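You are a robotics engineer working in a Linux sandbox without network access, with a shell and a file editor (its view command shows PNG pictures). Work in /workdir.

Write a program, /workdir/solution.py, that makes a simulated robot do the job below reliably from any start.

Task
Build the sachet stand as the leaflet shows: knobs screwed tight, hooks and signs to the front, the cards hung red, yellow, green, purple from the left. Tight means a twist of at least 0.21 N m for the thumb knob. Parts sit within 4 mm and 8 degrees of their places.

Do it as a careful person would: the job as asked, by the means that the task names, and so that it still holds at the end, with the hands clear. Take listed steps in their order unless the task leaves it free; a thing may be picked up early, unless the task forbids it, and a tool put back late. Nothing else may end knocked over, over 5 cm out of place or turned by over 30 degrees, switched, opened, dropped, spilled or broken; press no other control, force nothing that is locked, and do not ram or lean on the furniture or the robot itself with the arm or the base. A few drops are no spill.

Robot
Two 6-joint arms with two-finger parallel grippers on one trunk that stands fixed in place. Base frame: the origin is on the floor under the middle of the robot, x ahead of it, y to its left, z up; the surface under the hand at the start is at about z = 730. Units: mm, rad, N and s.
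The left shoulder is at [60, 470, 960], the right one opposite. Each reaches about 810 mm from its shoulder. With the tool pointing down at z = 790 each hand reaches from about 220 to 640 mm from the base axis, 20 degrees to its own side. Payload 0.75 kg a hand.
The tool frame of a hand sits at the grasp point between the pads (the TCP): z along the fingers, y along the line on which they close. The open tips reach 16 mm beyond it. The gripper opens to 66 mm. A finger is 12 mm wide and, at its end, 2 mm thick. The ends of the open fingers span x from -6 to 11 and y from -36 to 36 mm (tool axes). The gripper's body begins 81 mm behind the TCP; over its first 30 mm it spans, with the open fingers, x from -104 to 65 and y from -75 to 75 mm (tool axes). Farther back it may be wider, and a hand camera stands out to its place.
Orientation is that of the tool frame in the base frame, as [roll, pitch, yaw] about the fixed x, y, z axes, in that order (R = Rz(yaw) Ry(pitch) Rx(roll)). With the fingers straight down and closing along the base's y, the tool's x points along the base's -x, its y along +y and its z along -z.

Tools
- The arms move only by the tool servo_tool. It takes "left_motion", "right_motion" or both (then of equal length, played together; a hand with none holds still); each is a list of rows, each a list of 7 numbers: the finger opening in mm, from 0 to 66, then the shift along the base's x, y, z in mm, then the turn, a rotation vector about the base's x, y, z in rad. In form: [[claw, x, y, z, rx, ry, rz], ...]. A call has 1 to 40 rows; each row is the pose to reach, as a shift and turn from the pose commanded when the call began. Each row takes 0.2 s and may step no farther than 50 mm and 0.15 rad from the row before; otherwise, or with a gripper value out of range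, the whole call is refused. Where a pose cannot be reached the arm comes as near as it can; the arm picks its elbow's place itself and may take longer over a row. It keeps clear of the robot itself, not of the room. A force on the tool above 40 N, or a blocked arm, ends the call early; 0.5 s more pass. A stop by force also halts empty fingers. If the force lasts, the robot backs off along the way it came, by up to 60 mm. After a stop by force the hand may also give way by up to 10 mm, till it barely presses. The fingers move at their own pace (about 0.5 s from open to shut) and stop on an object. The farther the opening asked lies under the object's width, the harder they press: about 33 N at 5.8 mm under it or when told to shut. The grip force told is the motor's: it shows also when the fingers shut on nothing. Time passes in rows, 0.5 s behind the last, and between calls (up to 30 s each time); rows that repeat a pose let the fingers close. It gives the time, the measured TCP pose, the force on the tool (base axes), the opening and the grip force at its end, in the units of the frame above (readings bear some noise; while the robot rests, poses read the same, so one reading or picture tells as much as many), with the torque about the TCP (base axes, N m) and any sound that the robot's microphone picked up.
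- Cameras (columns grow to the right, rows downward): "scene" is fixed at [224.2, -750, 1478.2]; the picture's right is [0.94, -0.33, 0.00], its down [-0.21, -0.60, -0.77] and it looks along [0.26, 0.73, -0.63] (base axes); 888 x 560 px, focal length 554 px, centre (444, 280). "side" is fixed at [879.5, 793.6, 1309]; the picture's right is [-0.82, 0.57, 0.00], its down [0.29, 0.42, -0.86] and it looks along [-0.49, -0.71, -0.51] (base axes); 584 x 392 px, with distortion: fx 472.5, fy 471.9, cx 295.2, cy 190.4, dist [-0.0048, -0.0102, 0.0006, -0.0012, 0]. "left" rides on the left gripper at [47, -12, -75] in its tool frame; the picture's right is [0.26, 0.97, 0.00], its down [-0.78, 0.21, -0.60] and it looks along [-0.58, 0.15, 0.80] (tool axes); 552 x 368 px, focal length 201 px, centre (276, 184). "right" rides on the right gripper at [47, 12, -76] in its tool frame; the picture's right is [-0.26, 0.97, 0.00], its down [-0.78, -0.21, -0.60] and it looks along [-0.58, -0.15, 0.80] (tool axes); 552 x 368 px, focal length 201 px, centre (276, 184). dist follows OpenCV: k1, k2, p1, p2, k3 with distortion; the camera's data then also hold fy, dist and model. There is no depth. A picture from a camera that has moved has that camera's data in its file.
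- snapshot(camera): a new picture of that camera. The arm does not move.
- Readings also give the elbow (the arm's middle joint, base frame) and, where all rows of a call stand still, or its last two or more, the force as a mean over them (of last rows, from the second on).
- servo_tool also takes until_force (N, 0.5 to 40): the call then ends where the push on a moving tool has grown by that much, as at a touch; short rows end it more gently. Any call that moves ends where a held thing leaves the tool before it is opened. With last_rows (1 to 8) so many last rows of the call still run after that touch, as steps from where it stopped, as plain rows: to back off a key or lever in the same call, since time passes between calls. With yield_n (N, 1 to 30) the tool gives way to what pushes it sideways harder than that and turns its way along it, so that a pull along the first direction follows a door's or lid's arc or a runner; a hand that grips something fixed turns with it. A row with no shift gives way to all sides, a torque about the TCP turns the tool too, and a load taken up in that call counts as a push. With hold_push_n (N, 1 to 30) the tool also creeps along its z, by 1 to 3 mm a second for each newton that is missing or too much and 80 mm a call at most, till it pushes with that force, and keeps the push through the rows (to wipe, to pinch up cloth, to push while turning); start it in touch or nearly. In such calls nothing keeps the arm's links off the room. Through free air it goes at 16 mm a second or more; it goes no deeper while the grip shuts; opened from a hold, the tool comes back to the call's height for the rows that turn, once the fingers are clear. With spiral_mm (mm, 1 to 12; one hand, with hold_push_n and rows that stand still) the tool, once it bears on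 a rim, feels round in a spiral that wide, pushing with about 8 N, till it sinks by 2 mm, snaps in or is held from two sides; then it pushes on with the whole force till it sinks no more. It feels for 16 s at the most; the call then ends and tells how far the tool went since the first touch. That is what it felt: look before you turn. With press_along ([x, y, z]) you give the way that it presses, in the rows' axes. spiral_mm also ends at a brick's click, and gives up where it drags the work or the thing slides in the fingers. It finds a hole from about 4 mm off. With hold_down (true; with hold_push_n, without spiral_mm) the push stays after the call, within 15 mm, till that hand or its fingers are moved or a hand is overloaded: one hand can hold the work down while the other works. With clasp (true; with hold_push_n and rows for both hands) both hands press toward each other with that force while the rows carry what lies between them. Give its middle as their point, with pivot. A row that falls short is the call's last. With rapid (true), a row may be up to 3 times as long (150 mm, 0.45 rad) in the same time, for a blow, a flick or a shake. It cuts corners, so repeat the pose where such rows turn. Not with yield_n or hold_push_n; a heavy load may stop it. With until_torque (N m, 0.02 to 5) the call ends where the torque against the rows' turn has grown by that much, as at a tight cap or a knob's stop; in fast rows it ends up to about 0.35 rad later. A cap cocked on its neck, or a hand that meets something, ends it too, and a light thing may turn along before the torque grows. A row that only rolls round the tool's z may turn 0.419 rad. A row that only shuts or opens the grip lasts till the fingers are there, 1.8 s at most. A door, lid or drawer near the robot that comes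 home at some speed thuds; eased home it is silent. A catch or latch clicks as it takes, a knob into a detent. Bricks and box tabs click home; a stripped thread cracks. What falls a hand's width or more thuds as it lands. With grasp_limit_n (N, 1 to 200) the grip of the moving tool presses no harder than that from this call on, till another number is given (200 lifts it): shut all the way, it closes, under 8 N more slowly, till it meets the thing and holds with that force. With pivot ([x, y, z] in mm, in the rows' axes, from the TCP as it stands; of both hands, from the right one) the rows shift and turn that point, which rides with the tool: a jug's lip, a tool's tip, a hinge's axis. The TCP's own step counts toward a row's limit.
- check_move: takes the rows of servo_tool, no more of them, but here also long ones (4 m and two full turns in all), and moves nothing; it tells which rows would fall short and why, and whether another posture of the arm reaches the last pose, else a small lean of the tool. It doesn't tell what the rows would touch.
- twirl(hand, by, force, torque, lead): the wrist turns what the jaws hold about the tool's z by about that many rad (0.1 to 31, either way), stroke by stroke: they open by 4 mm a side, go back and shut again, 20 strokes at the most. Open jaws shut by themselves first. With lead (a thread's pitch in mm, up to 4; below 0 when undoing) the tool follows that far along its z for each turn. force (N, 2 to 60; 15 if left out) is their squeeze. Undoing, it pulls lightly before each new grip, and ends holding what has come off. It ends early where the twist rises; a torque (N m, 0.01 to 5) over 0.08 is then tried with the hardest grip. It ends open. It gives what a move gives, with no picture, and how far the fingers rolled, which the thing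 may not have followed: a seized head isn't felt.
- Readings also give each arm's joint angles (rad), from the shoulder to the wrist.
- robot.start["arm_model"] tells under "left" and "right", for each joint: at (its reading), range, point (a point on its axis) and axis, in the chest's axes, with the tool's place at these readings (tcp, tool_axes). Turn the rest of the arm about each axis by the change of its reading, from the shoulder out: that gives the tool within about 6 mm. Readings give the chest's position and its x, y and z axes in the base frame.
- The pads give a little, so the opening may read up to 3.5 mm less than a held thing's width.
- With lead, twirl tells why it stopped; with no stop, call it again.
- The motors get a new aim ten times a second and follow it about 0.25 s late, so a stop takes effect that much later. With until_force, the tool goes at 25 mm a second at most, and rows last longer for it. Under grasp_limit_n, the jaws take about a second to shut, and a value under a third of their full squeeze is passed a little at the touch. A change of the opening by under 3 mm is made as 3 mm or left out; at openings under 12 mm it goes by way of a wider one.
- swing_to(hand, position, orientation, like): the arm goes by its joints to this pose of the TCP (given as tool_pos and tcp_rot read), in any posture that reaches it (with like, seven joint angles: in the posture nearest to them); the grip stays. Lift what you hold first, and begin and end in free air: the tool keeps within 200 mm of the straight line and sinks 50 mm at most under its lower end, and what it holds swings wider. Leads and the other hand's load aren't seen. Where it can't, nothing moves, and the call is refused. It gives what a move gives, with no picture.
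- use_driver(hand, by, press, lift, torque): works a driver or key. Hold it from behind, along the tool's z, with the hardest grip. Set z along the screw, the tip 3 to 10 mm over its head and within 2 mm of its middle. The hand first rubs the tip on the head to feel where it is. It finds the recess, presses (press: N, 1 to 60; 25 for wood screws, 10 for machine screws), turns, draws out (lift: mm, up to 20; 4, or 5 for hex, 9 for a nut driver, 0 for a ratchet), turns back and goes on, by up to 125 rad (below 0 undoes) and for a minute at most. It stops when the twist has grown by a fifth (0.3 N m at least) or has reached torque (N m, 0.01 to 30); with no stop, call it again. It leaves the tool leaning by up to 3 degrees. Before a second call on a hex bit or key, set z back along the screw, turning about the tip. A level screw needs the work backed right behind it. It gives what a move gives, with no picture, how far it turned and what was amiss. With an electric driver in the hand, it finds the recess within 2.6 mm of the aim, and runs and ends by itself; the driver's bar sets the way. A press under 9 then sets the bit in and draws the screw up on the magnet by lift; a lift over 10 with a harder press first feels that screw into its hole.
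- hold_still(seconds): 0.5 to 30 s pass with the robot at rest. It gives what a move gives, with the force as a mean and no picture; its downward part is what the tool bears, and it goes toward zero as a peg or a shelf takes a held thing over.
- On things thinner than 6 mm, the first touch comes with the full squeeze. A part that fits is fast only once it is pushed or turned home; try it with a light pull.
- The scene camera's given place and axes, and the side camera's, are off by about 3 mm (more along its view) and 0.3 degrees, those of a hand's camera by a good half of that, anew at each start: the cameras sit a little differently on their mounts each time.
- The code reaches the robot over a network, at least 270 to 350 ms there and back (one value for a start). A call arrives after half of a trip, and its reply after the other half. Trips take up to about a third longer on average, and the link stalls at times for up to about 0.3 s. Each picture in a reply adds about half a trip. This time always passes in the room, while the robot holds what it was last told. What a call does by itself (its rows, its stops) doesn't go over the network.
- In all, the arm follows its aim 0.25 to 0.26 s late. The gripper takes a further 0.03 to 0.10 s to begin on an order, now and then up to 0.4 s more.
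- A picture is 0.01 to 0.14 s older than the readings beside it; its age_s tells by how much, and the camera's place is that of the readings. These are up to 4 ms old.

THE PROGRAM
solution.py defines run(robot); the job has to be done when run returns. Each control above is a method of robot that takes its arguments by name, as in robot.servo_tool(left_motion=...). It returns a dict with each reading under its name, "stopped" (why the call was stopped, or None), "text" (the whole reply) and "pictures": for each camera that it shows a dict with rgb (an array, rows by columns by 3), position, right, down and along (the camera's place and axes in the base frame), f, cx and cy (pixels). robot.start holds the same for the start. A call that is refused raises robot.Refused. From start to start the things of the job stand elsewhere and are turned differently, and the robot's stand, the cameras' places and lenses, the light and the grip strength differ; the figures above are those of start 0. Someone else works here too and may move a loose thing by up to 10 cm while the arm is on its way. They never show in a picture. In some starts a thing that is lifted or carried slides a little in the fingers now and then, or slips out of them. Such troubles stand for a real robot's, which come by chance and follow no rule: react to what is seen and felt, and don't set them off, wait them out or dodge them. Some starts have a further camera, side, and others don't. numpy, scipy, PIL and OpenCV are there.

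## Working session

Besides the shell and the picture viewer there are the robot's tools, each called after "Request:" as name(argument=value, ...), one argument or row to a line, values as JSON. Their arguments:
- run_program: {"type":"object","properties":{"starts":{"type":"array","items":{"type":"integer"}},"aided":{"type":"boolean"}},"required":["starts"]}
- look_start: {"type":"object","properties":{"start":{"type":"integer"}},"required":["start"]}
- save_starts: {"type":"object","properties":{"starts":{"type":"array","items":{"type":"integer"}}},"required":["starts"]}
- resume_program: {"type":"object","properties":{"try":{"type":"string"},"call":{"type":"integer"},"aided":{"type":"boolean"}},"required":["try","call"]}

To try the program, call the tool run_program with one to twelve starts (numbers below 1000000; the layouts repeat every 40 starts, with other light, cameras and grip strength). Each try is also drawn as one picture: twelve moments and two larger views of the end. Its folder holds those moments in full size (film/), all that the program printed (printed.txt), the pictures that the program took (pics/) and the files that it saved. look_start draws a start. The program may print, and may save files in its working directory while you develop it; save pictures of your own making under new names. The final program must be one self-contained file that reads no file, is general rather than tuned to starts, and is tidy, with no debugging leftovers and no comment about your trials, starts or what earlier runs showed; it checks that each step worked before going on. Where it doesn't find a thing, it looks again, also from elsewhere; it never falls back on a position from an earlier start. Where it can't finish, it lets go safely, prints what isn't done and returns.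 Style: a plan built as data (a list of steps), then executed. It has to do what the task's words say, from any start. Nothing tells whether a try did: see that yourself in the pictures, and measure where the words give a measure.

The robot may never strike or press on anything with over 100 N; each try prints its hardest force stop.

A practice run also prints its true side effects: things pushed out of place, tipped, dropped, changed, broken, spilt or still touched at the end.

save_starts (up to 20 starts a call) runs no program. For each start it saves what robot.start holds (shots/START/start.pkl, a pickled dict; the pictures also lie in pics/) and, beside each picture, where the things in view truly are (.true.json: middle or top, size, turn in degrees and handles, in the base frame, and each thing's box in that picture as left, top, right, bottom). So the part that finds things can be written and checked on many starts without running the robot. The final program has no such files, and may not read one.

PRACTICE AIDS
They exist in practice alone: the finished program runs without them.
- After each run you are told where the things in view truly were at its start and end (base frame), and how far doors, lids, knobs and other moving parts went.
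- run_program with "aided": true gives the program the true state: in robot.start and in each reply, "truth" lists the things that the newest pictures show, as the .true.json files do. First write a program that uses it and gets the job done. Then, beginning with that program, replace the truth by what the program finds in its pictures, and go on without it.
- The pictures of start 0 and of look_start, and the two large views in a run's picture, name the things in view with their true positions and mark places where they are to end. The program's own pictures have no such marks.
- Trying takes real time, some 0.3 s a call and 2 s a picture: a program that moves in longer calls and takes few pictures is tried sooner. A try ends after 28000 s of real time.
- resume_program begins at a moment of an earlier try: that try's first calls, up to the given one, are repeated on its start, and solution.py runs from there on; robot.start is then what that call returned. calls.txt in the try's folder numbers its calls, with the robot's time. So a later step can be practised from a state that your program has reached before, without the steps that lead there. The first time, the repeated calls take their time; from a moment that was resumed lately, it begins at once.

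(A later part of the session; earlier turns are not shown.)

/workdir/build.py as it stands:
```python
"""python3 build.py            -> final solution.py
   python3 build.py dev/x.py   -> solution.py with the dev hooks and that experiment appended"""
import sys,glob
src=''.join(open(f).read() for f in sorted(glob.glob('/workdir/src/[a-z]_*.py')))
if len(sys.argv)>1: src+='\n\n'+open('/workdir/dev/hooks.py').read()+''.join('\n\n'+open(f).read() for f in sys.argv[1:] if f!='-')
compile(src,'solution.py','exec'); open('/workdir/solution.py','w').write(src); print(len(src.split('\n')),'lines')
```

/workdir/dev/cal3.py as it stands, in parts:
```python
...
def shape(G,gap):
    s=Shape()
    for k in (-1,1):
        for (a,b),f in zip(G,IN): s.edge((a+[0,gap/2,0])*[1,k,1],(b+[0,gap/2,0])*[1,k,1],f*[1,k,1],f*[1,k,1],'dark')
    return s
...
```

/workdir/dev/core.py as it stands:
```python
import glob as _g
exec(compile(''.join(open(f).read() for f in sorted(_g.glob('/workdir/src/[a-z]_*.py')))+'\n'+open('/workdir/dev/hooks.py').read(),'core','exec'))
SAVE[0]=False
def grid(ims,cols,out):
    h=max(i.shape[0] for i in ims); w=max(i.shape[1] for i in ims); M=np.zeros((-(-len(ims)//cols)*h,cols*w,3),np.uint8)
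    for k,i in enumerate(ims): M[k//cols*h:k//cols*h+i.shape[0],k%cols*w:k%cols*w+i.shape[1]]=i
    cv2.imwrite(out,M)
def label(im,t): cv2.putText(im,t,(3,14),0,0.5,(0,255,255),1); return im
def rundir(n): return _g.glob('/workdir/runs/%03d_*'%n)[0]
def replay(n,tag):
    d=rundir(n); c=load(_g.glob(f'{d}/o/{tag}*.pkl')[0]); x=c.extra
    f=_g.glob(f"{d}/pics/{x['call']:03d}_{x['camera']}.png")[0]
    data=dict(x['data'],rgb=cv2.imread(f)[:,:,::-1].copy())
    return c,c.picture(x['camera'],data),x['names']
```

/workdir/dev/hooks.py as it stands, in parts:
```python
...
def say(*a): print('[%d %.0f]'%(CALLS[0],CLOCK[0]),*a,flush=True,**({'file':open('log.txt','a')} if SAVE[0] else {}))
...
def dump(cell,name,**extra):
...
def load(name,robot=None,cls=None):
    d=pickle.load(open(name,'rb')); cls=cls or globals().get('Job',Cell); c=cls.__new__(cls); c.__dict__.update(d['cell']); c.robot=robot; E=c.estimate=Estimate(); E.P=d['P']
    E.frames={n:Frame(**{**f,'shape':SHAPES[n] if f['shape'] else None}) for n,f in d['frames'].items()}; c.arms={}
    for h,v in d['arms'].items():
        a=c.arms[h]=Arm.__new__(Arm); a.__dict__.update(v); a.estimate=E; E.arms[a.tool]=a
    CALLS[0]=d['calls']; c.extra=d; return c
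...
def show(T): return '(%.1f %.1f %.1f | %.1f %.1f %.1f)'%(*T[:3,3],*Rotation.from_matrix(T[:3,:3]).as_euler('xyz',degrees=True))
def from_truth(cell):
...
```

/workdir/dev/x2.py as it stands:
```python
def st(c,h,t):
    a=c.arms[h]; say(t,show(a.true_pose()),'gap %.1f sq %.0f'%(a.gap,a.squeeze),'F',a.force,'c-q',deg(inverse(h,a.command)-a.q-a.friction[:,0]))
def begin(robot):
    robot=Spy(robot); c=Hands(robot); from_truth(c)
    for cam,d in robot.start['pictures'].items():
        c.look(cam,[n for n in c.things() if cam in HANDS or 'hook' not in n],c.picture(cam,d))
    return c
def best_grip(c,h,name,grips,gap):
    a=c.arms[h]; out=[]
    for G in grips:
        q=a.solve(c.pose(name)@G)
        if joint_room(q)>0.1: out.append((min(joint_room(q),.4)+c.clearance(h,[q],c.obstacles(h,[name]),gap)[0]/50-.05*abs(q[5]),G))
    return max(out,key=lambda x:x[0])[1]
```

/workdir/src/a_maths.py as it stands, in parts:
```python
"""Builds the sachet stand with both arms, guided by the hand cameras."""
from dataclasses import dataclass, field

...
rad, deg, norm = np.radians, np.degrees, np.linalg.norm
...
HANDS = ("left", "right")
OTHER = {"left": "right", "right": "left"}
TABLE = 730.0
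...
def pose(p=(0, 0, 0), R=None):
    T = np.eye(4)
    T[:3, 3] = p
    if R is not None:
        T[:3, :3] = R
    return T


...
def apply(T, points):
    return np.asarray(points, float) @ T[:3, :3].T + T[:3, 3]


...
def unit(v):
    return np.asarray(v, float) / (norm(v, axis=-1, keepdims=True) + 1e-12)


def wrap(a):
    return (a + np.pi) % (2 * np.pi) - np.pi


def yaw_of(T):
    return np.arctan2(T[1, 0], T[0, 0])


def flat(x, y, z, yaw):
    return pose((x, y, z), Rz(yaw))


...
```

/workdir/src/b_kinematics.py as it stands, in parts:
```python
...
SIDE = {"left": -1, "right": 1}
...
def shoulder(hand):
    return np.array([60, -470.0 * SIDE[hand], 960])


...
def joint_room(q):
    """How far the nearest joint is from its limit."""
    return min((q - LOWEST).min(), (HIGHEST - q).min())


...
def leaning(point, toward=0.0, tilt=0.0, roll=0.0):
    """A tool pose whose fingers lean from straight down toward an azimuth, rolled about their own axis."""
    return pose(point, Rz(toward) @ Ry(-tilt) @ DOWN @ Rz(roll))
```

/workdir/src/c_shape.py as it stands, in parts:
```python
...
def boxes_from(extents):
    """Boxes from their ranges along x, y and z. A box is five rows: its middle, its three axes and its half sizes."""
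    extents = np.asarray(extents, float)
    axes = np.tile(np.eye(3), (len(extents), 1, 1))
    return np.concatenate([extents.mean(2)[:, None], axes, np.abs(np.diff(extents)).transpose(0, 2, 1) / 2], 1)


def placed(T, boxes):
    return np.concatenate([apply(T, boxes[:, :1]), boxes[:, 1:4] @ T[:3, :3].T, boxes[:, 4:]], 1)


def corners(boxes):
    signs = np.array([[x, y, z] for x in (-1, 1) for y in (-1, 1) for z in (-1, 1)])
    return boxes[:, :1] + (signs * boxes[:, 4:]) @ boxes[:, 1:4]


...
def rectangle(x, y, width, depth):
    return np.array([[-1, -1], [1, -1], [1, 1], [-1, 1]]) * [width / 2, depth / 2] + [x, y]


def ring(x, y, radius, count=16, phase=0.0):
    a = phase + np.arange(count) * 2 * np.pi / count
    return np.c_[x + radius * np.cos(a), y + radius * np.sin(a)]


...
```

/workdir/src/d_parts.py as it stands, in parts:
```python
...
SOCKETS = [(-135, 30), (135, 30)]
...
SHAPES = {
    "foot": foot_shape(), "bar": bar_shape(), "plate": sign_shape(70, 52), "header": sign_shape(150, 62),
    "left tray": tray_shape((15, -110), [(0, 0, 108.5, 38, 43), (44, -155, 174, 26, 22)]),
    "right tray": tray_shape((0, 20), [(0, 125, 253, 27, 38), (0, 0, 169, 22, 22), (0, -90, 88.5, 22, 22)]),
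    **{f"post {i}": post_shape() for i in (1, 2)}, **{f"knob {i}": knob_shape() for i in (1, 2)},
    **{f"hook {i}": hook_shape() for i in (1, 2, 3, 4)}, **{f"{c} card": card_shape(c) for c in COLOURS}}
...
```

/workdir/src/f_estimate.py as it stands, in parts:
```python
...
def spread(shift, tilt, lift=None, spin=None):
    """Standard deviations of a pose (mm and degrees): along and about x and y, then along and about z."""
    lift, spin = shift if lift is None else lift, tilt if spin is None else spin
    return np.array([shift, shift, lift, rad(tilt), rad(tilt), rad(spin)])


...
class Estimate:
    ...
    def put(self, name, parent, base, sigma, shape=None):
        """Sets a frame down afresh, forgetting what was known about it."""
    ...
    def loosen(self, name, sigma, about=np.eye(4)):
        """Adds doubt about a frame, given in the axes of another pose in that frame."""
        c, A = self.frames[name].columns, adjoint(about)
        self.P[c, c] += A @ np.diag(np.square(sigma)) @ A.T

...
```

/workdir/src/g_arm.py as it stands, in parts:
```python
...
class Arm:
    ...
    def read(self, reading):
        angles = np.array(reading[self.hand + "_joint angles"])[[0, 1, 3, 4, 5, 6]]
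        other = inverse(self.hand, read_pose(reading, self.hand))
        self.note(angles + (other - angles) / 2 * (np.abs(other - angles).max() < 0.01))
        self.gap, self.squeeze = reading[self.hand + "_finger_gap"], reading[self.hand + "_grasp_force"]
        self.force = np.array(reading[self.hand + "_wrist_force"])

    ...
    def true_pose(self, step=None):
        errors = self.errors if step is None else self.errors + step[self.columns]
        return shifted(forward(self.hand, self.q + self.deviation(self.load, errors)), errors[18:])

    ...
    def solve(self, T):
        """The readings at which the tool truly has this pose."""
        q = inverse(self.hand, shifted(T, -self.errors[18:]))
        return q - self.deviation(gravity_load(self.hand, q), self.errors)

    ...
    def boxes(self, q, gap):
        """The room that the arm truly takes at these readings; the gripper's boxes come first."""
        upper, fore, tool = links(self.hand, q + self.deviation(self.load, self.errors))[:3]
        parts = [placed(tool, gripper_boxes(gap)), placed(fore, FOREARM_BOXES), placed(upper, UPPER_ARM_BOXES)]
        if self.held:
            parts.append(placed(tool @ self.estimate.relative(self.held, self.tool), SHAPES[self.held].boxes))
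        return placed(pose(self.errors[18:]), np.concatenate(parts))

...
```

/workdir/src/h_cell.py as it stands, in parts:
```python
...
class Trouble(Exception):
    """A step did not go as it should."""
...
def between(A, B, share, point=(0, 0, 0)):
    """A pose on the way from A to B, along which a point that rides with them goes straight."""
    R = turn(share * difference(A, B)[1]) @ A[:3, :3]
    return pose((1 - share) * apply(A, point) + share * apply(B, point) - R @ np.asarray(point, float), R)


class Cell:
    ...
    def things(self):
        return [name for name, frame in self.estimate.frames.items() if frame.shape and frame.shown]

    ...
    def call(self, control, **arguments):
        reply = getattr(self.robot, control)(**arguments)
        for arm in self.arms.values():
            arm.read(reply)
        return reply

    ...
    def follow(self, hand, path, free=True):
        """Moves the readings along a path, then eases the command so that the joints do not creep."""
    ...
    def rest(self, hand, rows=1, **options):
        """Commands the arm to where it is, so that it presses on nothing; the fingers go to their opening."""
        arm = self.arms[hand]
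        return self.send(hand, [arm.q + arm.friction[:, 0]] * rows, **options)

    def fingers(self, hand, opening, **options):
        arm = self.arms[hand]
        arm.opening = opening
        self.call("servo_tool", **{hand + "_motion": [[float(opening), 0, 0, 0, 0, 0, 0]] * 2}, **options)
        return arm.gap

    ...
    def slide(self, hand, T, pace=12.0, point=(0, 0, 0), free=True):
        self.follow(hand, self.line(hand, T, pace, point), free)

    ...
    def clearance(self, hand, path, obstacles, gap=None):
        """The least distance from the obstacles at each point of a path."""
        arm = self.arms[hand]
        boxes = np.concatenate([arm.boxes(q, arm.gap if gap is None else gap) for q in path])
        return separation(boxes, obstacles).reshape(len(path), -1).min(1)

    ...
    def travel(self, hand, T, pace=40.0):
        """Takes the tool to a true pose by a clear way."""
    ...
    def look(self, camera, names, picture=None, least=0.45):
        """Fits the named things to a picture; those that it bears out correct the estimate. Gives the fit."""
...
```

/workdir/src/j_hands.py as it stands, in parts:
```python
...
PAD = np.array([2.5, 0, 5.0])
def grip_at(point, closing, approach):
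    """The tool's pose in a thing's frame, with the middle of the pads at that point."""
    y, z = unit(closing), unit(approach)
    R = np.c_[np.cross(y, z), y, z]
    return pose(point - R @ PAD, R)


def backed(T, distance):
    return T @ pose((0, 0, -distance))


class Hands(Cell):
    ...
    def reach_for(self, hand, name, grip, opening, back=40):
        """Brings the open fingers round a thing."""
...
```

View /workdir/v/a.png

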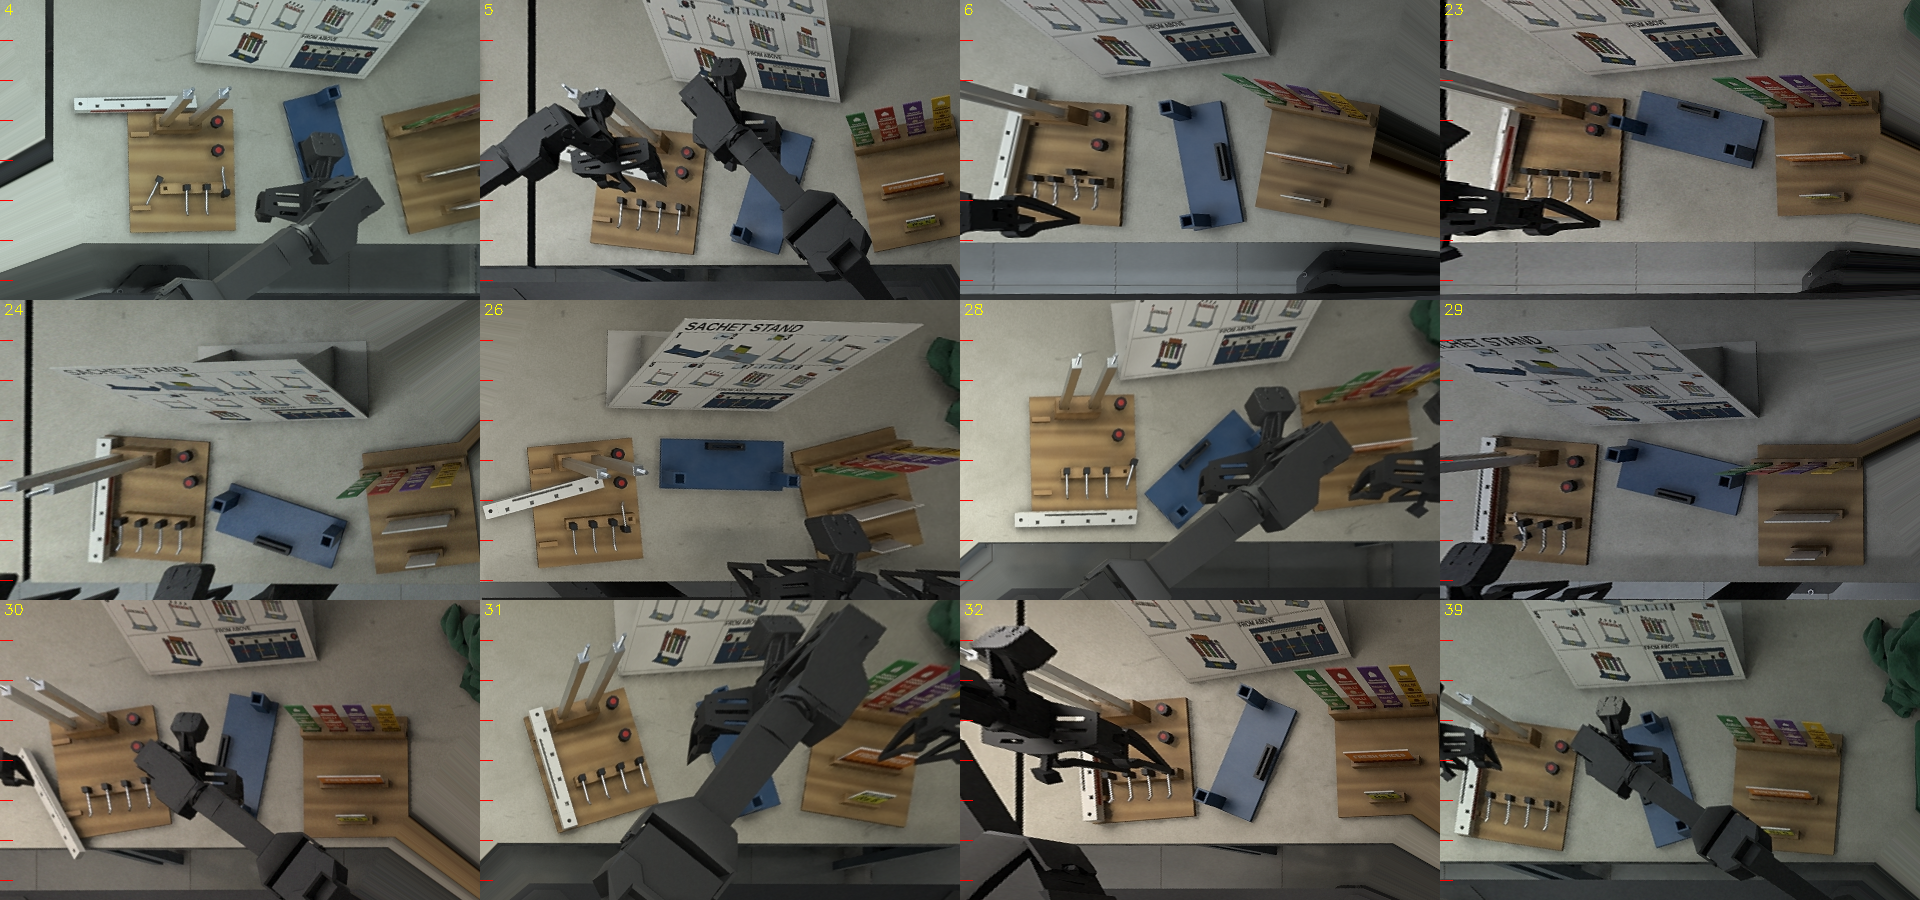

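```bash
cd /workdir; cat > src/k_foot.py <<'E'


# ---------------------------------------------------------------- bringing the foot within reach

GYRATION, STRIDE, SOCKET_GRIP = 155.0, 25.0, 34.0
LEANS = np.array([[0, 0], [1, 0], [-1, 0], [0, 1], [0, -1]]) * np.sin(rad(22))
HOLDS = [(hand, np.array(socket, float), lean) for hand in HANDS for socket in SOCKETS for lean in LEANS]


def turned(vectors, yaw):
    c, s = np.cos(yaw), np.sin(yaw)
    return np.stack([c * vectors[..., 0] - s * vectors[..., 1], s * vectors[..., 0] + c * vectors[..., 1]], -1)


def dragged(states, sockets, shifts):
    """Where the foot (x, y, yaw) gets to when one of its sockets is pulled over the table like a pin."""
    lever = turned(sockets, states[:, 2])
    swing = (lever[:, 0] * shifts[:, 1] - lever[:, 1] * shifts[:, 0]) / (GYRATION ** 2 + (lever ** 2).sum(1))
    return np.c_[states[:, :2] + lever + shifts - turned(lever, swing), wrap(states[:, 2] + swing)]


def room_on_table(states, outlines):
    """The distance from the foot to the nearest of some rectangles, each given by its four corners."""
    own = states[:, None, :2] + turned(rectangle(0, 0, 304, 124)[None], states[:, None, 2])
    room = np.full(len(states), np.inf)
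    for outline in outlines:
        sides = np.broadcast_to(unit(np.diff(outline[:3], axis=0)), (len(states), 2, 2))
        axes = np.concatenate([sides, unit(np.diff(own[:, :3], axis=1))], 1).transpose(0, 2, 1)
        a, b = own @ axes, outline @ axes
        room = np.minimum(room, np.maximum(a.min(1) - b.max(1), b.min(1) - a.max(1)).max(1))
    return room


def drag_plan(start, holds, held, allowed, graspable, arrived):
    """The cheapest row of (hold, foot state) to a state that counts as arrived; a change of grip costs extra."""
    sockets = np.array([HOLDS[h][1] for h in range(len(HOLDS))])
    strides = STRIDE * ring(0, 0, 1, 12)
    seen = np.zeros((len(HOLDS), 90, 90, 90), bool)
    waiting = {}

    def queue(cost, states, hold, parents):
        waiting.setdefault(cost, []).append(np.c_[states, hold, parents])

    for hold in holds:
        queue(0 if hold == held else 8, start[None], [hold], [-1])
    reached, regripped = np.zeros((0, 5)), np.zeros(seen.shape[1:], bool)
    while waiting:
        cost = min(waiting)
        nodes = np.vstack(waiting.pop(cost))
        cells = np.floor(nodes[:, :3] / [15, 15, rad(4)]).astype(int) % 90
        keys, index = np.unique(np.ravel_multi_index((nodes[:, 3].astype(int), *cells.T), seen.shape), return_index=True)
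        index = index[~seen.ravel()[keys]]
        index = index[allowed(nodes[index, :3]) & graspable(nodes[index, :3], nodes[index, 3].astype(int))]
        nodes, cells, numbers = nodes[index], cells[index], len(reached) + np.arange(len(index))
        hold = nodes[:, 3].astype(int)
        seen[(hold, *cells.T)] = True
        reached = np.vstack([reached, nodes])
        misfit = arrived(nodes[:, :3])
        if len(nodes) and misfit.min() < 1:
            path, number = [], numbers[misfit.argmin()]
            while number >= 0:
                path.insert(0, (int(reached[number, 3]), reached[number, :3]))
                number = int(reached[number, 4])
            return path
        if len(nodes):
            each = np.repeat(np.arange(len(nodes)), len(strides))
            moved = dragged(nodes[each, :3], sockets[hold[each]], np.tile(strides, (len(nodes), 1)))
            queue(cost + 1, moved, hold[each], numbers[each])
            fresh = np.flatnonzero(~regripped[tuple(cells.T)])
            regripped[tuple(cells.T)] = True
            for other in range(len(HOLDS)):
                queue(cost + 8 + bool(HOLDS[other][2].any()), nodes[fresh, :3], np.full(len(fresh), other), numbers[fresh])
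    return None


class FootWork(Hands):
    def foot_state(self):
        T = self.pose("foot")
        return np.array([T[0, 3], T[1, 3], yaw_of(T)])

    def outlines(self):
        """What the foot must not run into on the table."""
        lying = [n for n in self.things() if "tray" in n or n != "foot" and self.estimate.frames[n].parent is None]
        return [corners(placed(self.pose(n), SHAPES[n].boxes[:1]))[0, [0, 4, 6, 2], :2] for n in lying]

    def station(self):
        """Where the stand is to be built: facing the robot, near the table's edge, with each stud in one hand's reach."""
        edge = self.edge
        x, y, yaw = np.meshgrid(edge + np.arange(66, 130, 8), np.arange(-300, 200, 5), rad(np.arange(-102, -77, 3)))
        states = np.c_[x.ravel(), y.ravel(), yaw.ravel()]
        studs = states[:, None, :2] + turned(np.array(SOCKETS, float)[None], states[:, None, 2])
        reach = np.min([norm(studs - shoulder(hand)[:2], axis=2) for hand in HANDS], 0).max(1)
        cost = (states[:, 0] - edge) + 0.4 * np.abs(states[:, 1]) + 2 * np.abs(deg(states[:, 2]) + 90)
        cost += 4 * np.maximum(reach - 535, 0) + 6 * np.maximum(16 - room_on_table(states, self.outlines()), 0)
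        return states[cost.argmin()]

    def socket_grips(self, hold):
        _, socket, lean = HOLDS[hold]
        approach = np.r_[lean, -np.sqrt(1 - lean @ lean)]
        return [grip_at(np.r_[socket, SOCKET_GRIP], closing, approach) for closing in (X, -X, Y, -Y) if closing @ approach == 0]

    def plan_drag(self, goal, holds, held):
        start, outlines = self.foot_state(), self.outlines()
        least = min(8.0, room_on_table(start[None], outlines)[0] - 0.5)
        back = max(start[0] + 152 * abs(np.cos(start[2])) + 62 * abs(np.sin(start[2])) + 1, self.fixed[1, 0, 0] - self.fixed[1, 4, 0] - 10)
        tall = np.array([self.pose(n)[:2, 3] for n in self.things() if "card" in n or "post" in n])
        shoulders, sockets, leans = (np.array(v) for v in zip(*[(shoulder(h), s, lean) for h, s, lean in HOLDS]))

        def allowed(states):
            depth = 152 * np.abs(np.cos(states[:, 2])) + 62 * np.abs(np.sin(states[:, 2]))
            inside = (states[:, 0] > min(self.edge + 55, start[0] - 1)) & (states[:, 0] - 0.62 * depth > min(self.edge, start[0] - 95))
            return inside & (states[:, 0] + depth < back) & (room_on_table(states, outlines) > least)

        def graspable(states, hold):
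            point, lean = states[:, :2] + turned(sockets[hold], states[:, 2]), turned(leans[hold], states[:, 2])
            clear = norm((point - 95 * lean)[:, None] - tall, axis=2).min(1, initial=999) > 95
            return clear & (norm(point - 205 * lean - shoulders[hold, :2], axis=1) < 570)

        def arrived(states):
            off = states - goal
            return norm(np.c_[off[:, :2], wrap(off[:, 2])] / [13, 16, rad(4.5)], axis=1)

        return drag_plan(start, holds, held, allowed, graspable, arrived)

    def stroke(self, hand, grip, states):
        """Readings that carry a gripped socket through as many of these foot states as the arm can."""
        arm, obstacles, path = self.arms[hand], self.obstacles(hand, ["foot", OTHER[hand]]), []
        for x, y, yaw in states:
            q = arm.solve(flat(x, y, TABLE, yaw) @ grip)
            if joint_room(q) < 0.03 or path and np.abs(q - path[-1]).max() > 0.7 or self.clearance(hand, [q], obstacles, 46)[0] < 9:
                break
            path.append(q)
        return path

    def leave_socket(self, hand):
        self.rest(hand)
        self.fingers(hand, 52)
        self.slide(hand, backed(self.arms[hand].true_pose(), 45))

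    def bring_foot(self):
        """Drags the heavy foot by its sockets to the station, a short way at a time."""
        goal, hold, grip, barred = self.station(), None, None, set()
        for _ in range(40):
            plan = self.plan_drag(goal, set(range(len(HOLDS))) - barred, hold)
            if plan is None:
                raise Trouble("there is no way to bring the foot within reach")
            while len(plan) > 1 and plan[0][0] != plan[1][0]:
                plan.pop(0)
            states = [state for _, state in takewhile(lambda node: node[0] == plan[0][0], plan)]
            if hold is not None and (len(plan) == 1 or plan[0][0] != hold or len(self.stroke(HOLDS[hold][0], grip, states)) < 2):
                self.leave_socket(HOLDS[hold][0])
                self.look(HOLDS[hold][0], ["foot"])
                hold = None
            if len(plan) == 1:
                return
            hand, socket, _ = HOLDS[plan[0][0]]
            if hold is None:
                grip = max(self.socket_grips(plan[0][0]), key=lambda g: self.stroke_merit(hand, g, states))
                if len(self.stroke(hand, grip, states)) < 2:
                    barred.add(plan[0][0])
                    continue
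                self.park(OTHER[hand])
                self.reach_for(hand, "foot", grip, 52)
                self.fingers(hand, 0)
                hold, barred = plan[0][0], set()
            self.pull(hand, socket, grip, states[:min(6, len(self.stroke(hand, grip, states)))])

    def stroke_merit(self, hand, grip, states):
        path = self.stroke(hand, grip, states)
        return len(path) - 0.1 * max((abs(q[5]) for q in path), default=0)

    def pull(self, hand, socket, grip, states):
        arm = self.arms[hand]
        poses = [flat(x, y, TABLE, yaw) @ grip for x, y, yaw in states]
        self.follow(hand, [arm.solve(between(a, b, share)) for a, b in zip(poses, poses[1:]) for share in (0.5, 1)], free=False)
        yaw = states[-1][2]
        x, y = apply(arm.true_pose(), PAD)[:2] - turned(socket, yaw)
        self.estimate.put("foot", None, flat(x, y, TABLE, yaw), spread(0.5, 0.05, 0.1))
        self.estimate.loosen("foot", spread(5, 0, 0, 6), pose((*socket, 0)))
        self.look(hand, ["foot"])
        self.look("scene", ["foot"])
E
sed -i 's/^from dataclasses import dataclass, field/from dataclasses import dataclass, field\nfrom itertools import takewhile/' src/a_maths.py
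cat >> src/j_hands.py <<'E'

    def park(self, hand):
        """Takes a hand out of the other's way."""
        T = leaning((260, -400 * SIDE[hand], 1060))
        if norm(self.arms[hand].true_pose()[:3, 3] - T[:3, 3]) > 60:
            self.travel(hand, T)
E
cat >> dev/x2.py <<'E'
def table(c,edge):
    c.edge=edge; back=max(corners(placed(c.pose(n),SHAPES[n].boxes[:1]))[0,:,0].max() for n in ('left tray','right tray'))
    c.fixed=boxes_from([((edge,1200),(-1500,1500),(TABLE-60,TABLE)),((back+40,1200),(-450,350),(TABLE,1020))])
E
sed -i 's/c=Hands(robot)/c=Job(robot)/' dev/x2.py; printf '\n\nclass Job(FootWork):\n    pass\n' > src/z_job.py
cat > /tmp/a.py <<'E'
exec(open('/workdir/dev/core.py').read()); exec(open('/workdir/dev/x2.py').read())
lay=pickle.load(open('dev/layouts.pkl','rb'))
class R: pass
for s in range(40):
    r=R(); r.start=pickle.load(open(f'shots/{s}/start.pkl','rb')); TRUTH.clear(); TRUTH.update(lay[s]['T']); c=Job(r)
    from_truth(c)
    front=min(corners(placed(c.pose(n),SHAPES[n].boxes[:1]))[0,:,0].min() for n in ('left tray','right tray')); table(c,min(front-25,292))
    g=c.station(); t=time.time(); p=c.plan_drag(g,set(range(20)),None)
    from itertools import groupby
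    print(s,'%d %d %d'%(g[0],g[1],deg(g[2])),'room %d'%room_on_table(g[None],c.outlines())[0],'%.1fs'%(time.time()-t),p and [(k,len(list(v))-1) for k,v in groupby(x[0] for x in p)])
E
python3 /tmp/a.py
```

```text
0 307 0 -90 room 31 0.4s [(0, 7), (6, 3), (0, 6), (18, 9)]
1 346 10 -90 room 20 0.4s [(1, 67), (18, 8)]
2 326 -5 -90 room 17 0.3s [(15, 4), (12, 6), (15, 3), (0, 6)]
3 306 -35 -90 room 19 0.3s [(15, 2), (12, 8), (15, 2), (0, 4)]
4 358 -185 -90 room 47 0.3s [(15, 4), (12, 14), (15, 1)]
5 310 -110 -90 room 15 0.3s [(1, 5), (18, 14)]
6 358 20 -90 room 10 0.2s None
7 358 0 -90 room 28 0.4s [(0, 16), (6, 2), (0, 4), (18, 8)]
8 312 -45 -90 room 16 0.3s [(15, 6), (12, 15)]
9 320 -105 -90 room 20 0.6s [(10, 13), (16, 11), (12, 12), (15, 9)]
10 314 -40 -90 room 17 0.4s [(12, 5), (15, 8), (12, 9)]
11 272 -30 -90 room 19 0.2s [(15, 7), (12, 12)]
12 321 -25 -90 room 16 0.4s [(9, 4), (16, 6), (4, 11), (18, 11)]
13 305 -35 -90 room 18 0.3s [(2, 6), (16, 5), (4, 10), (18, 6), (0, 3), (15, 5)]
14 304 -20 -90 room 17 0.4s [(0, 8), (6, 1), (18, 5), (0, 6), (17, 6)]
15 303 -105 -90 room 17 0.2s None
16 358 -10 -90 room 17 0.4s [(4, 39), (18, 9)]
17 316 0 -90 room 32 0.5s [(8, 15), (12, 6), (15, 8), (3, 10)]
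18 358 -45 -90 room 17 0.6s [(10, 5), (16, 10), (10, 9), (0, 6), (18, 9)]
19 358 -25 -90 room 20 0.3s [(1, 29), (18, 10)]
20 311 30 -90 room 17 0.2s [(5, 6), (2, 4), (15, 10), (3, 10)]
21 332 -50 -90 room 18 0.1s [(18, 8), (0, 4)]
22 358 25 -90 room 18 0.4s [(7, 11), (2, 5), (19, 13), (3, 9)]
23 358 -35 -90 room 19 0.6s [(10, 10), (16, 5), (10, 3), (16, 3), (4, 13), (18, 8)]
24 266 -85 -90 room 16 0.1s [(15, 1), (0, 5)]
25 337 0 -90 room 19 0.0s [(18, 7)]
26 267 0 -90 room 46 1.0s [(5, 16), (12, 7), (15, 7), (3, 11)]
27 356 -30 -90 room 17 0.3s [(4, 11), (16, 3), (4, 15), (18, 9)]
28 358 -5 -90 room 20 0.8s [(19, 14), (12, 9), (15, 3), (3, 7)]
29 278 0 -90 room 47 0.1s [(18, 4), (0, 8)]
30 353 -5 -90 room 10 0.2s None
31 358 -15 -90 room 18 0.7s [(11, 23), (16, 2), (10, 2), (16, 2), (1, 11), (18, 8)]
32 358 -170 -81 room 16 0.2s [(10, 20), (18, 10)]
33 321 40 -90 room 19 0.5s [(0, 9), (6, 10), (0, 6), (18, 8)]
34 358 0 -90 room 32 0.5s [(4, 55), (18, 10)]
35 358 -45 -90 room 17 0.2s None
36 327 0 -90 room 17 0.1s [(18, 8), (0, 1)]
37 357 -5 -90 room 19 0.4s [(4, 9), (6, 2), (4, 49), (18, 4), (0, 3), (15, 4)]
38 353 -80 -90 room 17 0.0s [(15, 1), (12, 8)]
39 303 40 -90 room 18 0.4s [(8, 5), (3, 8), (15, 4), (0, 5)]
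```

```bash
cd /workdir; python3 - <<'E'
p='/workdir/src/k_foot.py'; s=open(p).read()
s=s.replace('def drag_plan(start, holds, held, allowed, graspable, arrived):\n    """The cheapest row of (hold, foot state) to a state that counts as arrived; a change of grip costs extra."""',
'def drag_plan(start, holds, held, toll, graspable, arrived):\n    """The cheapest row of (hold, foot state) to a good place; changes of grip and tight spots cost extra."""')
s=s.replace('''        index = index[allowed(nodes[index, :3]) & graspable(nodes[index, :3], nodes[index, 3].astype(int))]
        nodes, cells, numbers = nodes[index], cells[index], len(reached) + np.arange(len(index))
''','''        index = index[graspable(nodes[index, :3], nodes[index, 3].astype(int))]
        tolls = toll(nodes[index, :3])
        index, tolls = index[tolls >= 0], tolls[tolls >= 0]
        nodes, cells, numbers = nodes[index], cells[index], len(reached) + np.arange(len(index))
''')
s=s.replace('''        if len(nodes):
            each = np.repeat(np.arange(len(nodes)), len(strides))
''','''        for extra in set(tolls):
            each = np.repeat(np.flatnonzero(tolls == extra), len(strides))
''').replace("np.tile(strides, (len(nodes), 1)))\n            queue(cost + 1, moved","np.resize(strides, (len(each), 2)))\n            queue(cost + 1 + extra, moved")
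s=s.replace('''            fresh = np.flatnonzero(~regripped[tuple(cells.T)])
            regripped[tuple(cells.T)] = True
            for other in range(len(HOLDS)):
                queue(''','''        fresh = np.flatnonzero(~regripped[tuple(cells.T)])
        regripped[tuple(cells.T)] = True
        for other in range(len(HOLDS) if len(fresh) else 0):
            queue(''')
a=s.index('    def station(self)'); b=s.index('    def socket_grips')
s=s[:a]+'''    def awkwardness(self, states):
        """How ill a place suits the stand: it should face the robot, near the table's edge, each stud in a hand's reach."""
        studs = states[:, None, :2] + turned(np.array(SOCKETS, float)[None], states[:, None, 2])
        reach = np.min([norm(studs - shoulder(hand)[:2], axis=2) for hand in HANDS], 0).max(1)
        yaw = wrap(states[:, 2] + np.pi / 2)
        overhang = self.edge + 152 * np.abs(np.sin(yaw)) + 62 * np.cos(yaw) - states[:, 0]
        cost = (states[:, 0] - self.edge) + 0.4 * np.abs(states[:, 1]) + 2 * np.abs(deg(yaw)) + 4 * np.maximum(reach - 540, 0)
        return cost + 4 * np.maximum(overhang, 0) + 4 * np.maximum(6 - room_on_table(states, self.outlines()), 0)

    def least_awkwardness(self):
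        x, y, yaw = np.meshgrid(self.edge + np.arange(64, 130, 6), np.arange(-300, 200, 5), rad(np.arange(-114, -65, 3)))
        return self.awkwardness(np.c_[x.ravel(), y.ravel(), yaw.ravel()]).min()

'''+s[b:]
s=s.replace('''        least = min(8.0, room_on_table(start[None], outlines)[0] - 0.5)
''','''        least = min(-8.0, room_on_table(start[None], outlines)[0] - 0.5)
''')
a=s.index('        def allowed(states)'); b=s.index('        def graspable')
s=s[:a]+'''        def toll(states):
            depth, room = 152 * np.abs(np.cos(states[:, 2])) + 62 * np.abs(np.sin(states[:, 2])), room_on_table(states, outlines)
            inside = (states[:, 0] > np.minimum(self.edge + 40 + 0.2 * depth, start[0] - 1)) & (states[:, 0] + depth < back)
            return np.where(inside & (room > least), np.array([14, 5, 1, 0])[np.digitize(room, [-3, 3, 10])], -1)

'''+s[b:]
a=s.index('        def arrived(states)'); b=s.index('    def stroke(')
s=s[:a]+'''        return drag_plan(start, holds, held, toll, graspable, lambda states: self.awkwardness(states) / enough)

'''+s[b:]
s=s.replace('def plan_drag(self, goal,','def plan_drag(self, enough,')
s=s.replace('''        goal, hold, grip, barred = self.station(), None, None, set()
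        for _ in range(40):
            plan = self.plan_drag(goal, set(range(len(HOLDS))) - barred, hold)
''','''        enough, hold, grip, barred = self.least_awkwardness() + 22, None, None, set()
        for attempt in range(40):
            plan = self.plan_drag(enough + attempt, set(range(len(HOLDS))) - barred, hold)
''')
open(p,'w').write(s)
E
sed -i 's/g=c.station(); t=time.time(); p=c.plan_drag(g,set(range(20)),None)/e=c.least_awkwardness()+22; t=time.time(); p=c.plan_drag(e,set(range(20)),None); g=p[-1][1]/; s/room_on_table(g\[None\],c.outlines())\[0\]/room_on_table(np.array([x[1] for x in p]),c.outlines()).min()/' /tmp/a.py; python3 /tmp/a.py
cat > dev/x3.py <<'E'
def run(robot):
    c=begin(robot); table(c,240); pd=c.plan_drag
    def plan(*a):
        p=pd(*a); from itertools import groupby
        say('foot',show(c.pose('foot')),p and [(k,len(list(v))-1) for k,v in groupby(x[0] for x in p)]); return p
    c.plan_drag=plan
    pl=c.pull
    def pull(hand,socket,grip,states):
        pl(hand,socket,grip,states); say('wanted',states[-1][:2],deg(states[-1][2])); st(c,hand,'pulled')
    c.pull=pull
    c.bring_foot(); del c.plan_drag,c.pull; c.park('left'); c.park('right'); c.call('hold_still',seconds=.5)
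    dump(c,'end.pkl')
E
python3 build.py dev/x2.py dev/x3.py
```

```text
0 302 2 -89 room 12 0.6s [(0, 7), (6, 5), (0, 5), (15, 7)]
1 347 10 -89 room 10 0.3s [(0, 2), (6, 5), (0, 6), (18, 8)]
2 327 7 -90 room 5 0.5s [(15, 4), (12, 7), (15, 3), (0, 5)]
3 308 -23 -91 room 7 0.5s [(15, 2), (12, 9), (15, 2), (0, 3)]
4 362 -188 -91 room 11 0.4s [(15, 4), (12, 14), (15, 1)]
5 308 -115 -88 room 8 0.5s [(1, 5), (18, 14)]
6 364 27 -92 room -2 0.5s [(0, 10), (6, 4), (0, 7), (18, 8)]
7 357 -15 -88 room 12 0.5s [(0, 7), (6, 3), (0, 4), (18, 8)]
8 320 -34 -91 room 6 0.6s [(15, 6), (12, 14), (15, 1)]
9 316 -112 -89 room 10 1.1s [(10, 15), (16, 10), (13, 8), (18, 11)]
10 318 -38 -91 room 11 0.7s [(12, 6), (15, 8), (12, 8)]
11 283 -19 -92 room 9 0.4s [(15, 6), (12, 12)]
12 316 -34 -88 room 10 0.8s [(4, 5), (16, 6), (4, 12), (18, 9)]
13 301 -37 -89 room 4 0.6s [(0, 4), (6, 4), (18, 5), (0, 6), (16, 6)]
14 318 -11 -89 room 8 0.6s [(0, 8), (18, 5), (0, 6), (15, 6)]
15 301 -100 -88 room 4 0.4s [(16, 4), (0, 7), (15, 9)]
16 356 -19 -90 room 9 0.5s [(4, 25), (18, 15)]
17 315 10 -91 room 6 0.8s [(5, 11), (12, 6), (15, 9), (3, 10)]
18 362 -41 -88 room 12 0.9s [(10, 7), (9, 3), (16, 6), (4, 15), (18, 7)]
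19 372 -17 -88 room 10 0.3s [(4, 25), (18, 8)]
20 308 52 -89 room 10 0.4s [(5, 5), (3, 5), (15, 10), (3, 8)]
21 340 -42 -91 room 10 0.1s [(18, 8), (0, 4)]
22 358 42 -91 room 10 0.7s [(7, 11), (2, 5), (19, 14), (3, 7)]
23 362 -27 -89 room 10 0.9s [(10, 11), (16, 10), (4, 16), (18, 9)]
24 265 -118 -88 room 28 0.0s [(1, 7)]
25 344 0 -90 room 11 0.0s [(18, 7)]
26 266 -16 -89 room 17 1.5s [(14, 14), (9, 8), (0, 13), (15, 8)]
27 359 -25 -89 room 10 0.5s [(4, 10), (16, 3), (4, 13), (18, 9)]
28 364 -9 -91 room 14 1.0s [(19, 14), (12, 10), (15, 3), (3, 5)]
29 284 -2 -91 room 10 0.1s [(18, 4), (0, 8)]
30 362 -4 -94 room -2 0.6s [(8, 6), (12, 5), (15, 32), (3, 8)]
31 371 -3 -89 room 7 0.6s [(4, 12), (6, 3), (0, 9), (18, 9)]
32 356 -175 -87 room 10 0.4s [(1, 4), (18, 8), (10, 4), (15, 6)]
33 314 28 -90 room 7 0.7s [(0, 9), (6, 9), (0, 7), (18, 7)]
34 361 -22 -88 room 11 0.6s [(4, 14), (6, 3), (0, 5), (18, 9)]
35 362 -48 -87 room 3 0.4s [(4, 6), (16, 4), (13, 11), (18, 5), (0, 4), (15, 5)]
36 329 -28 -88 room 7 0.1s [(18, 13)]
37 364 -7 -93 room 4 0.5s [(4, 9), (6, 4), (0, 23), (18, 9)]
38 364 -68 -90 room 5 0.1s [(15, 1), (12, 8)]
39 302 58 -90 room 5 0.5s [(17, 22), (3, 11)]
1494 lines
```

Request:
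run_program(
  starts=[17],
  aided=true,
)

```text
start 17: the program crashed; ended at 18 s after 5 calls; force stops 0; side effects: none; picture: runs/012_start17/film.png
truly, at the start (base frame, mm): sachet stand foot middle [488.0, -6.0, 755.0], turned 120.0 degrees; sachet price plate middle [350.0, -316.0, 764.0], turned -90.0 degrees; cross bar middle [428.0, 418.0, 753.0], turned -1.0 degrees; square post middle [538.0, 364.0, 851.0], turned -91.0 degrees; square post middle [537.0, 294.0, 851.0], turned -91.0 degrees; display hook middle [352.0, 361.0, 754.0], turned -91.0 degrees; display hook middle [351.0, 313.0, 754.0], turned -91.0 degrees; display hook middle [351.0, 265.0, 754.0], turned -91.0 degrees; display hook middle [351.0, 217.0, 754.0], turned -91.0 degrees; spice header middle [440.0, -315.0, 769.0], turned -90.0 degrees; chilli sachet card middle [565.0, -282.0, 813.0], turned -90.0 degrees; turmeric sachet card middle [566.0, -410.0, 813.0], turned -90.0 degrees; mint sachet card middle [565.0, -218.0, 813.0], turned -90.0 degrees; masala sachet card middle [566.0, -346.0, 813.0], turned -90.0 degrees; thumb knob middle [541.0, 229.0, 746.0], turned -91.0 degrees; thumb knob middle [471.0, 230.0, 746.0], turned -91.0 degrees
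truly, at the end (base frame, mm): sachet stand foot middle [488.0, -6.0, 755.0], turned 120.0 degrees; sachet price plate middle [350.0, -316.0, 764.0], turned -90.0 degrees; cross bar middle [428.0, 418.0, 753.0], turned -1.0 degrees; square post middle [538.0, 364.0, 851.0], turned -91.0 degrees; square post middle [537.0, 294.0, 851.0], turned -91.0 degrees; display hook middle [352.0, 361.0, 754.0], turned -91.0 degrees; display hook middle [351.0, 313.0, 754.0], turned -91.0 degrees; display hook middle [351.0, 265.0, 754.0], turned -91.0 degrees; display hook middle [351.0, 217.0, 754.0], turned -91.0 degrees; spice header middle [440.0, -315.0, 769.0], turned -90.0 degrees; chilli sachet card middle [565.0, -282.0, 813.0], turned -90.0 degrees; turmeric sachet card middle [566.0, -410.0, 813.0], turned -90.0 degrees; mint sachet card middle [565.0, -218.0, 813.0], turned -90.0 degrees; masala sachet card middle [566.0, -346.0, 813.0], turned -90.0 degrees; thumb knob middle [541.0, 229.0, 746.0], turned -91.0 degrees; thumb knob middle [471.0, 230.0, 746.0], turned -91.0 degrees
Traceback (most recent call last):
  File "solution.py", line 1492, in run
    c.bring_foot(); del c.plan_drag,c.pull; c.park('left'); c.park('right'); c.call('hold_still',seconds=.5)
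    ~~~~~~~~~~~~^^
  File "solution.py", line 1368, in bring_foot
    self.reach_for(hand, "foot", grip, 52)
    ~~~~~~~~~~~~~~^^^^^^^^^^^^^^^^^^^^^^^^
  File "solution.py", line 1194, in reach_for
    self.look(hand, self.near(name))
    ~~~~~~~~~^^^^^^^^^^^^^^^^^^^^^^^
  File "solution.py", line 1443, in look_
    dump(s,f'o/{tag}.pkl',data={k:v for k,v in picture.data.items() if k!='rgb'},names=list(names),camera=camera,call=picture.call)
    ~~~~^^^^^^^^^^^^^^^^^^^^^^^^^^^^^^^^^^^^^^^^^^^^^^^^^^^^^^^^^^^^^^^^^^^^^^^^^^^^^^^^^^^^^^^^^^^^^^^^^^^^^^^^^^^^^^^^^^^^^^^^^^^
  File "solution.py", line 1426, in dump
    pickle.dump(d,open(name,'wb'))
    ~~~~~~~~~~~^^^^^^^^^^^^^^^^^^^
AttributeError: Can't get local object 'run.<locals>.plan'
```

```bash
cd /workdir; ./L 200 | grep -v 'look scene' | cut -c1-170
```

```text
/workdir/runs/012_start17
[0 0]   look right z4.8 foot:82/203 LT:63/117 RT:91/159 h2:50/6 h3:85/54 h4:89/56 k2:80/36 plate:95/20 header:60/5 green:73/46 red:79/34 (0.2s)
[0 0]   look left z3.5 foot:96/157 LT:74/190 RT:85/80 p1:86/82 p2:94/73 h1:100/38 h2:97/36 h3:94/38 h4:100/41 k1:94/22 k2:92/26 bar:59/257 (0.2s)
[0 0]   look side z2.6 foot:88/135 LT:94/226 RT:86/107 p1:95/101 p2:98/96 k1:59/11 k2:56/24 bar:94/253 plate:90/11 header:100/16 green:60/31 red:70/30 purple:29/28 yellow
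[0 0] foot (487.4 -5.7 730.1 | -0.0 0.0 120.2) [(8, 16), (12, 6), (15, 7), (3, 8)]
    ~~~~^^^^^^^^^^^^^^^^^^^^^^^^^^^^^^^^^^^^^^^^^^^^^^^^^^^^^^^^^^^^^^^^^^^^^^^^^^^^^^^^^^^^^^^^^^^^^^^^^^^^^^^^^^^^^^^^^^^^^^^^^^^
  File "solution.py", line 1426, in dump
    pickle.dump(d,open(name,'wb'))
    ~~~~~~~~~~~^^^^^^^^^^^^^^^^^^^
AttributeError: Can't get local object 'run.<locals>.plan'
```

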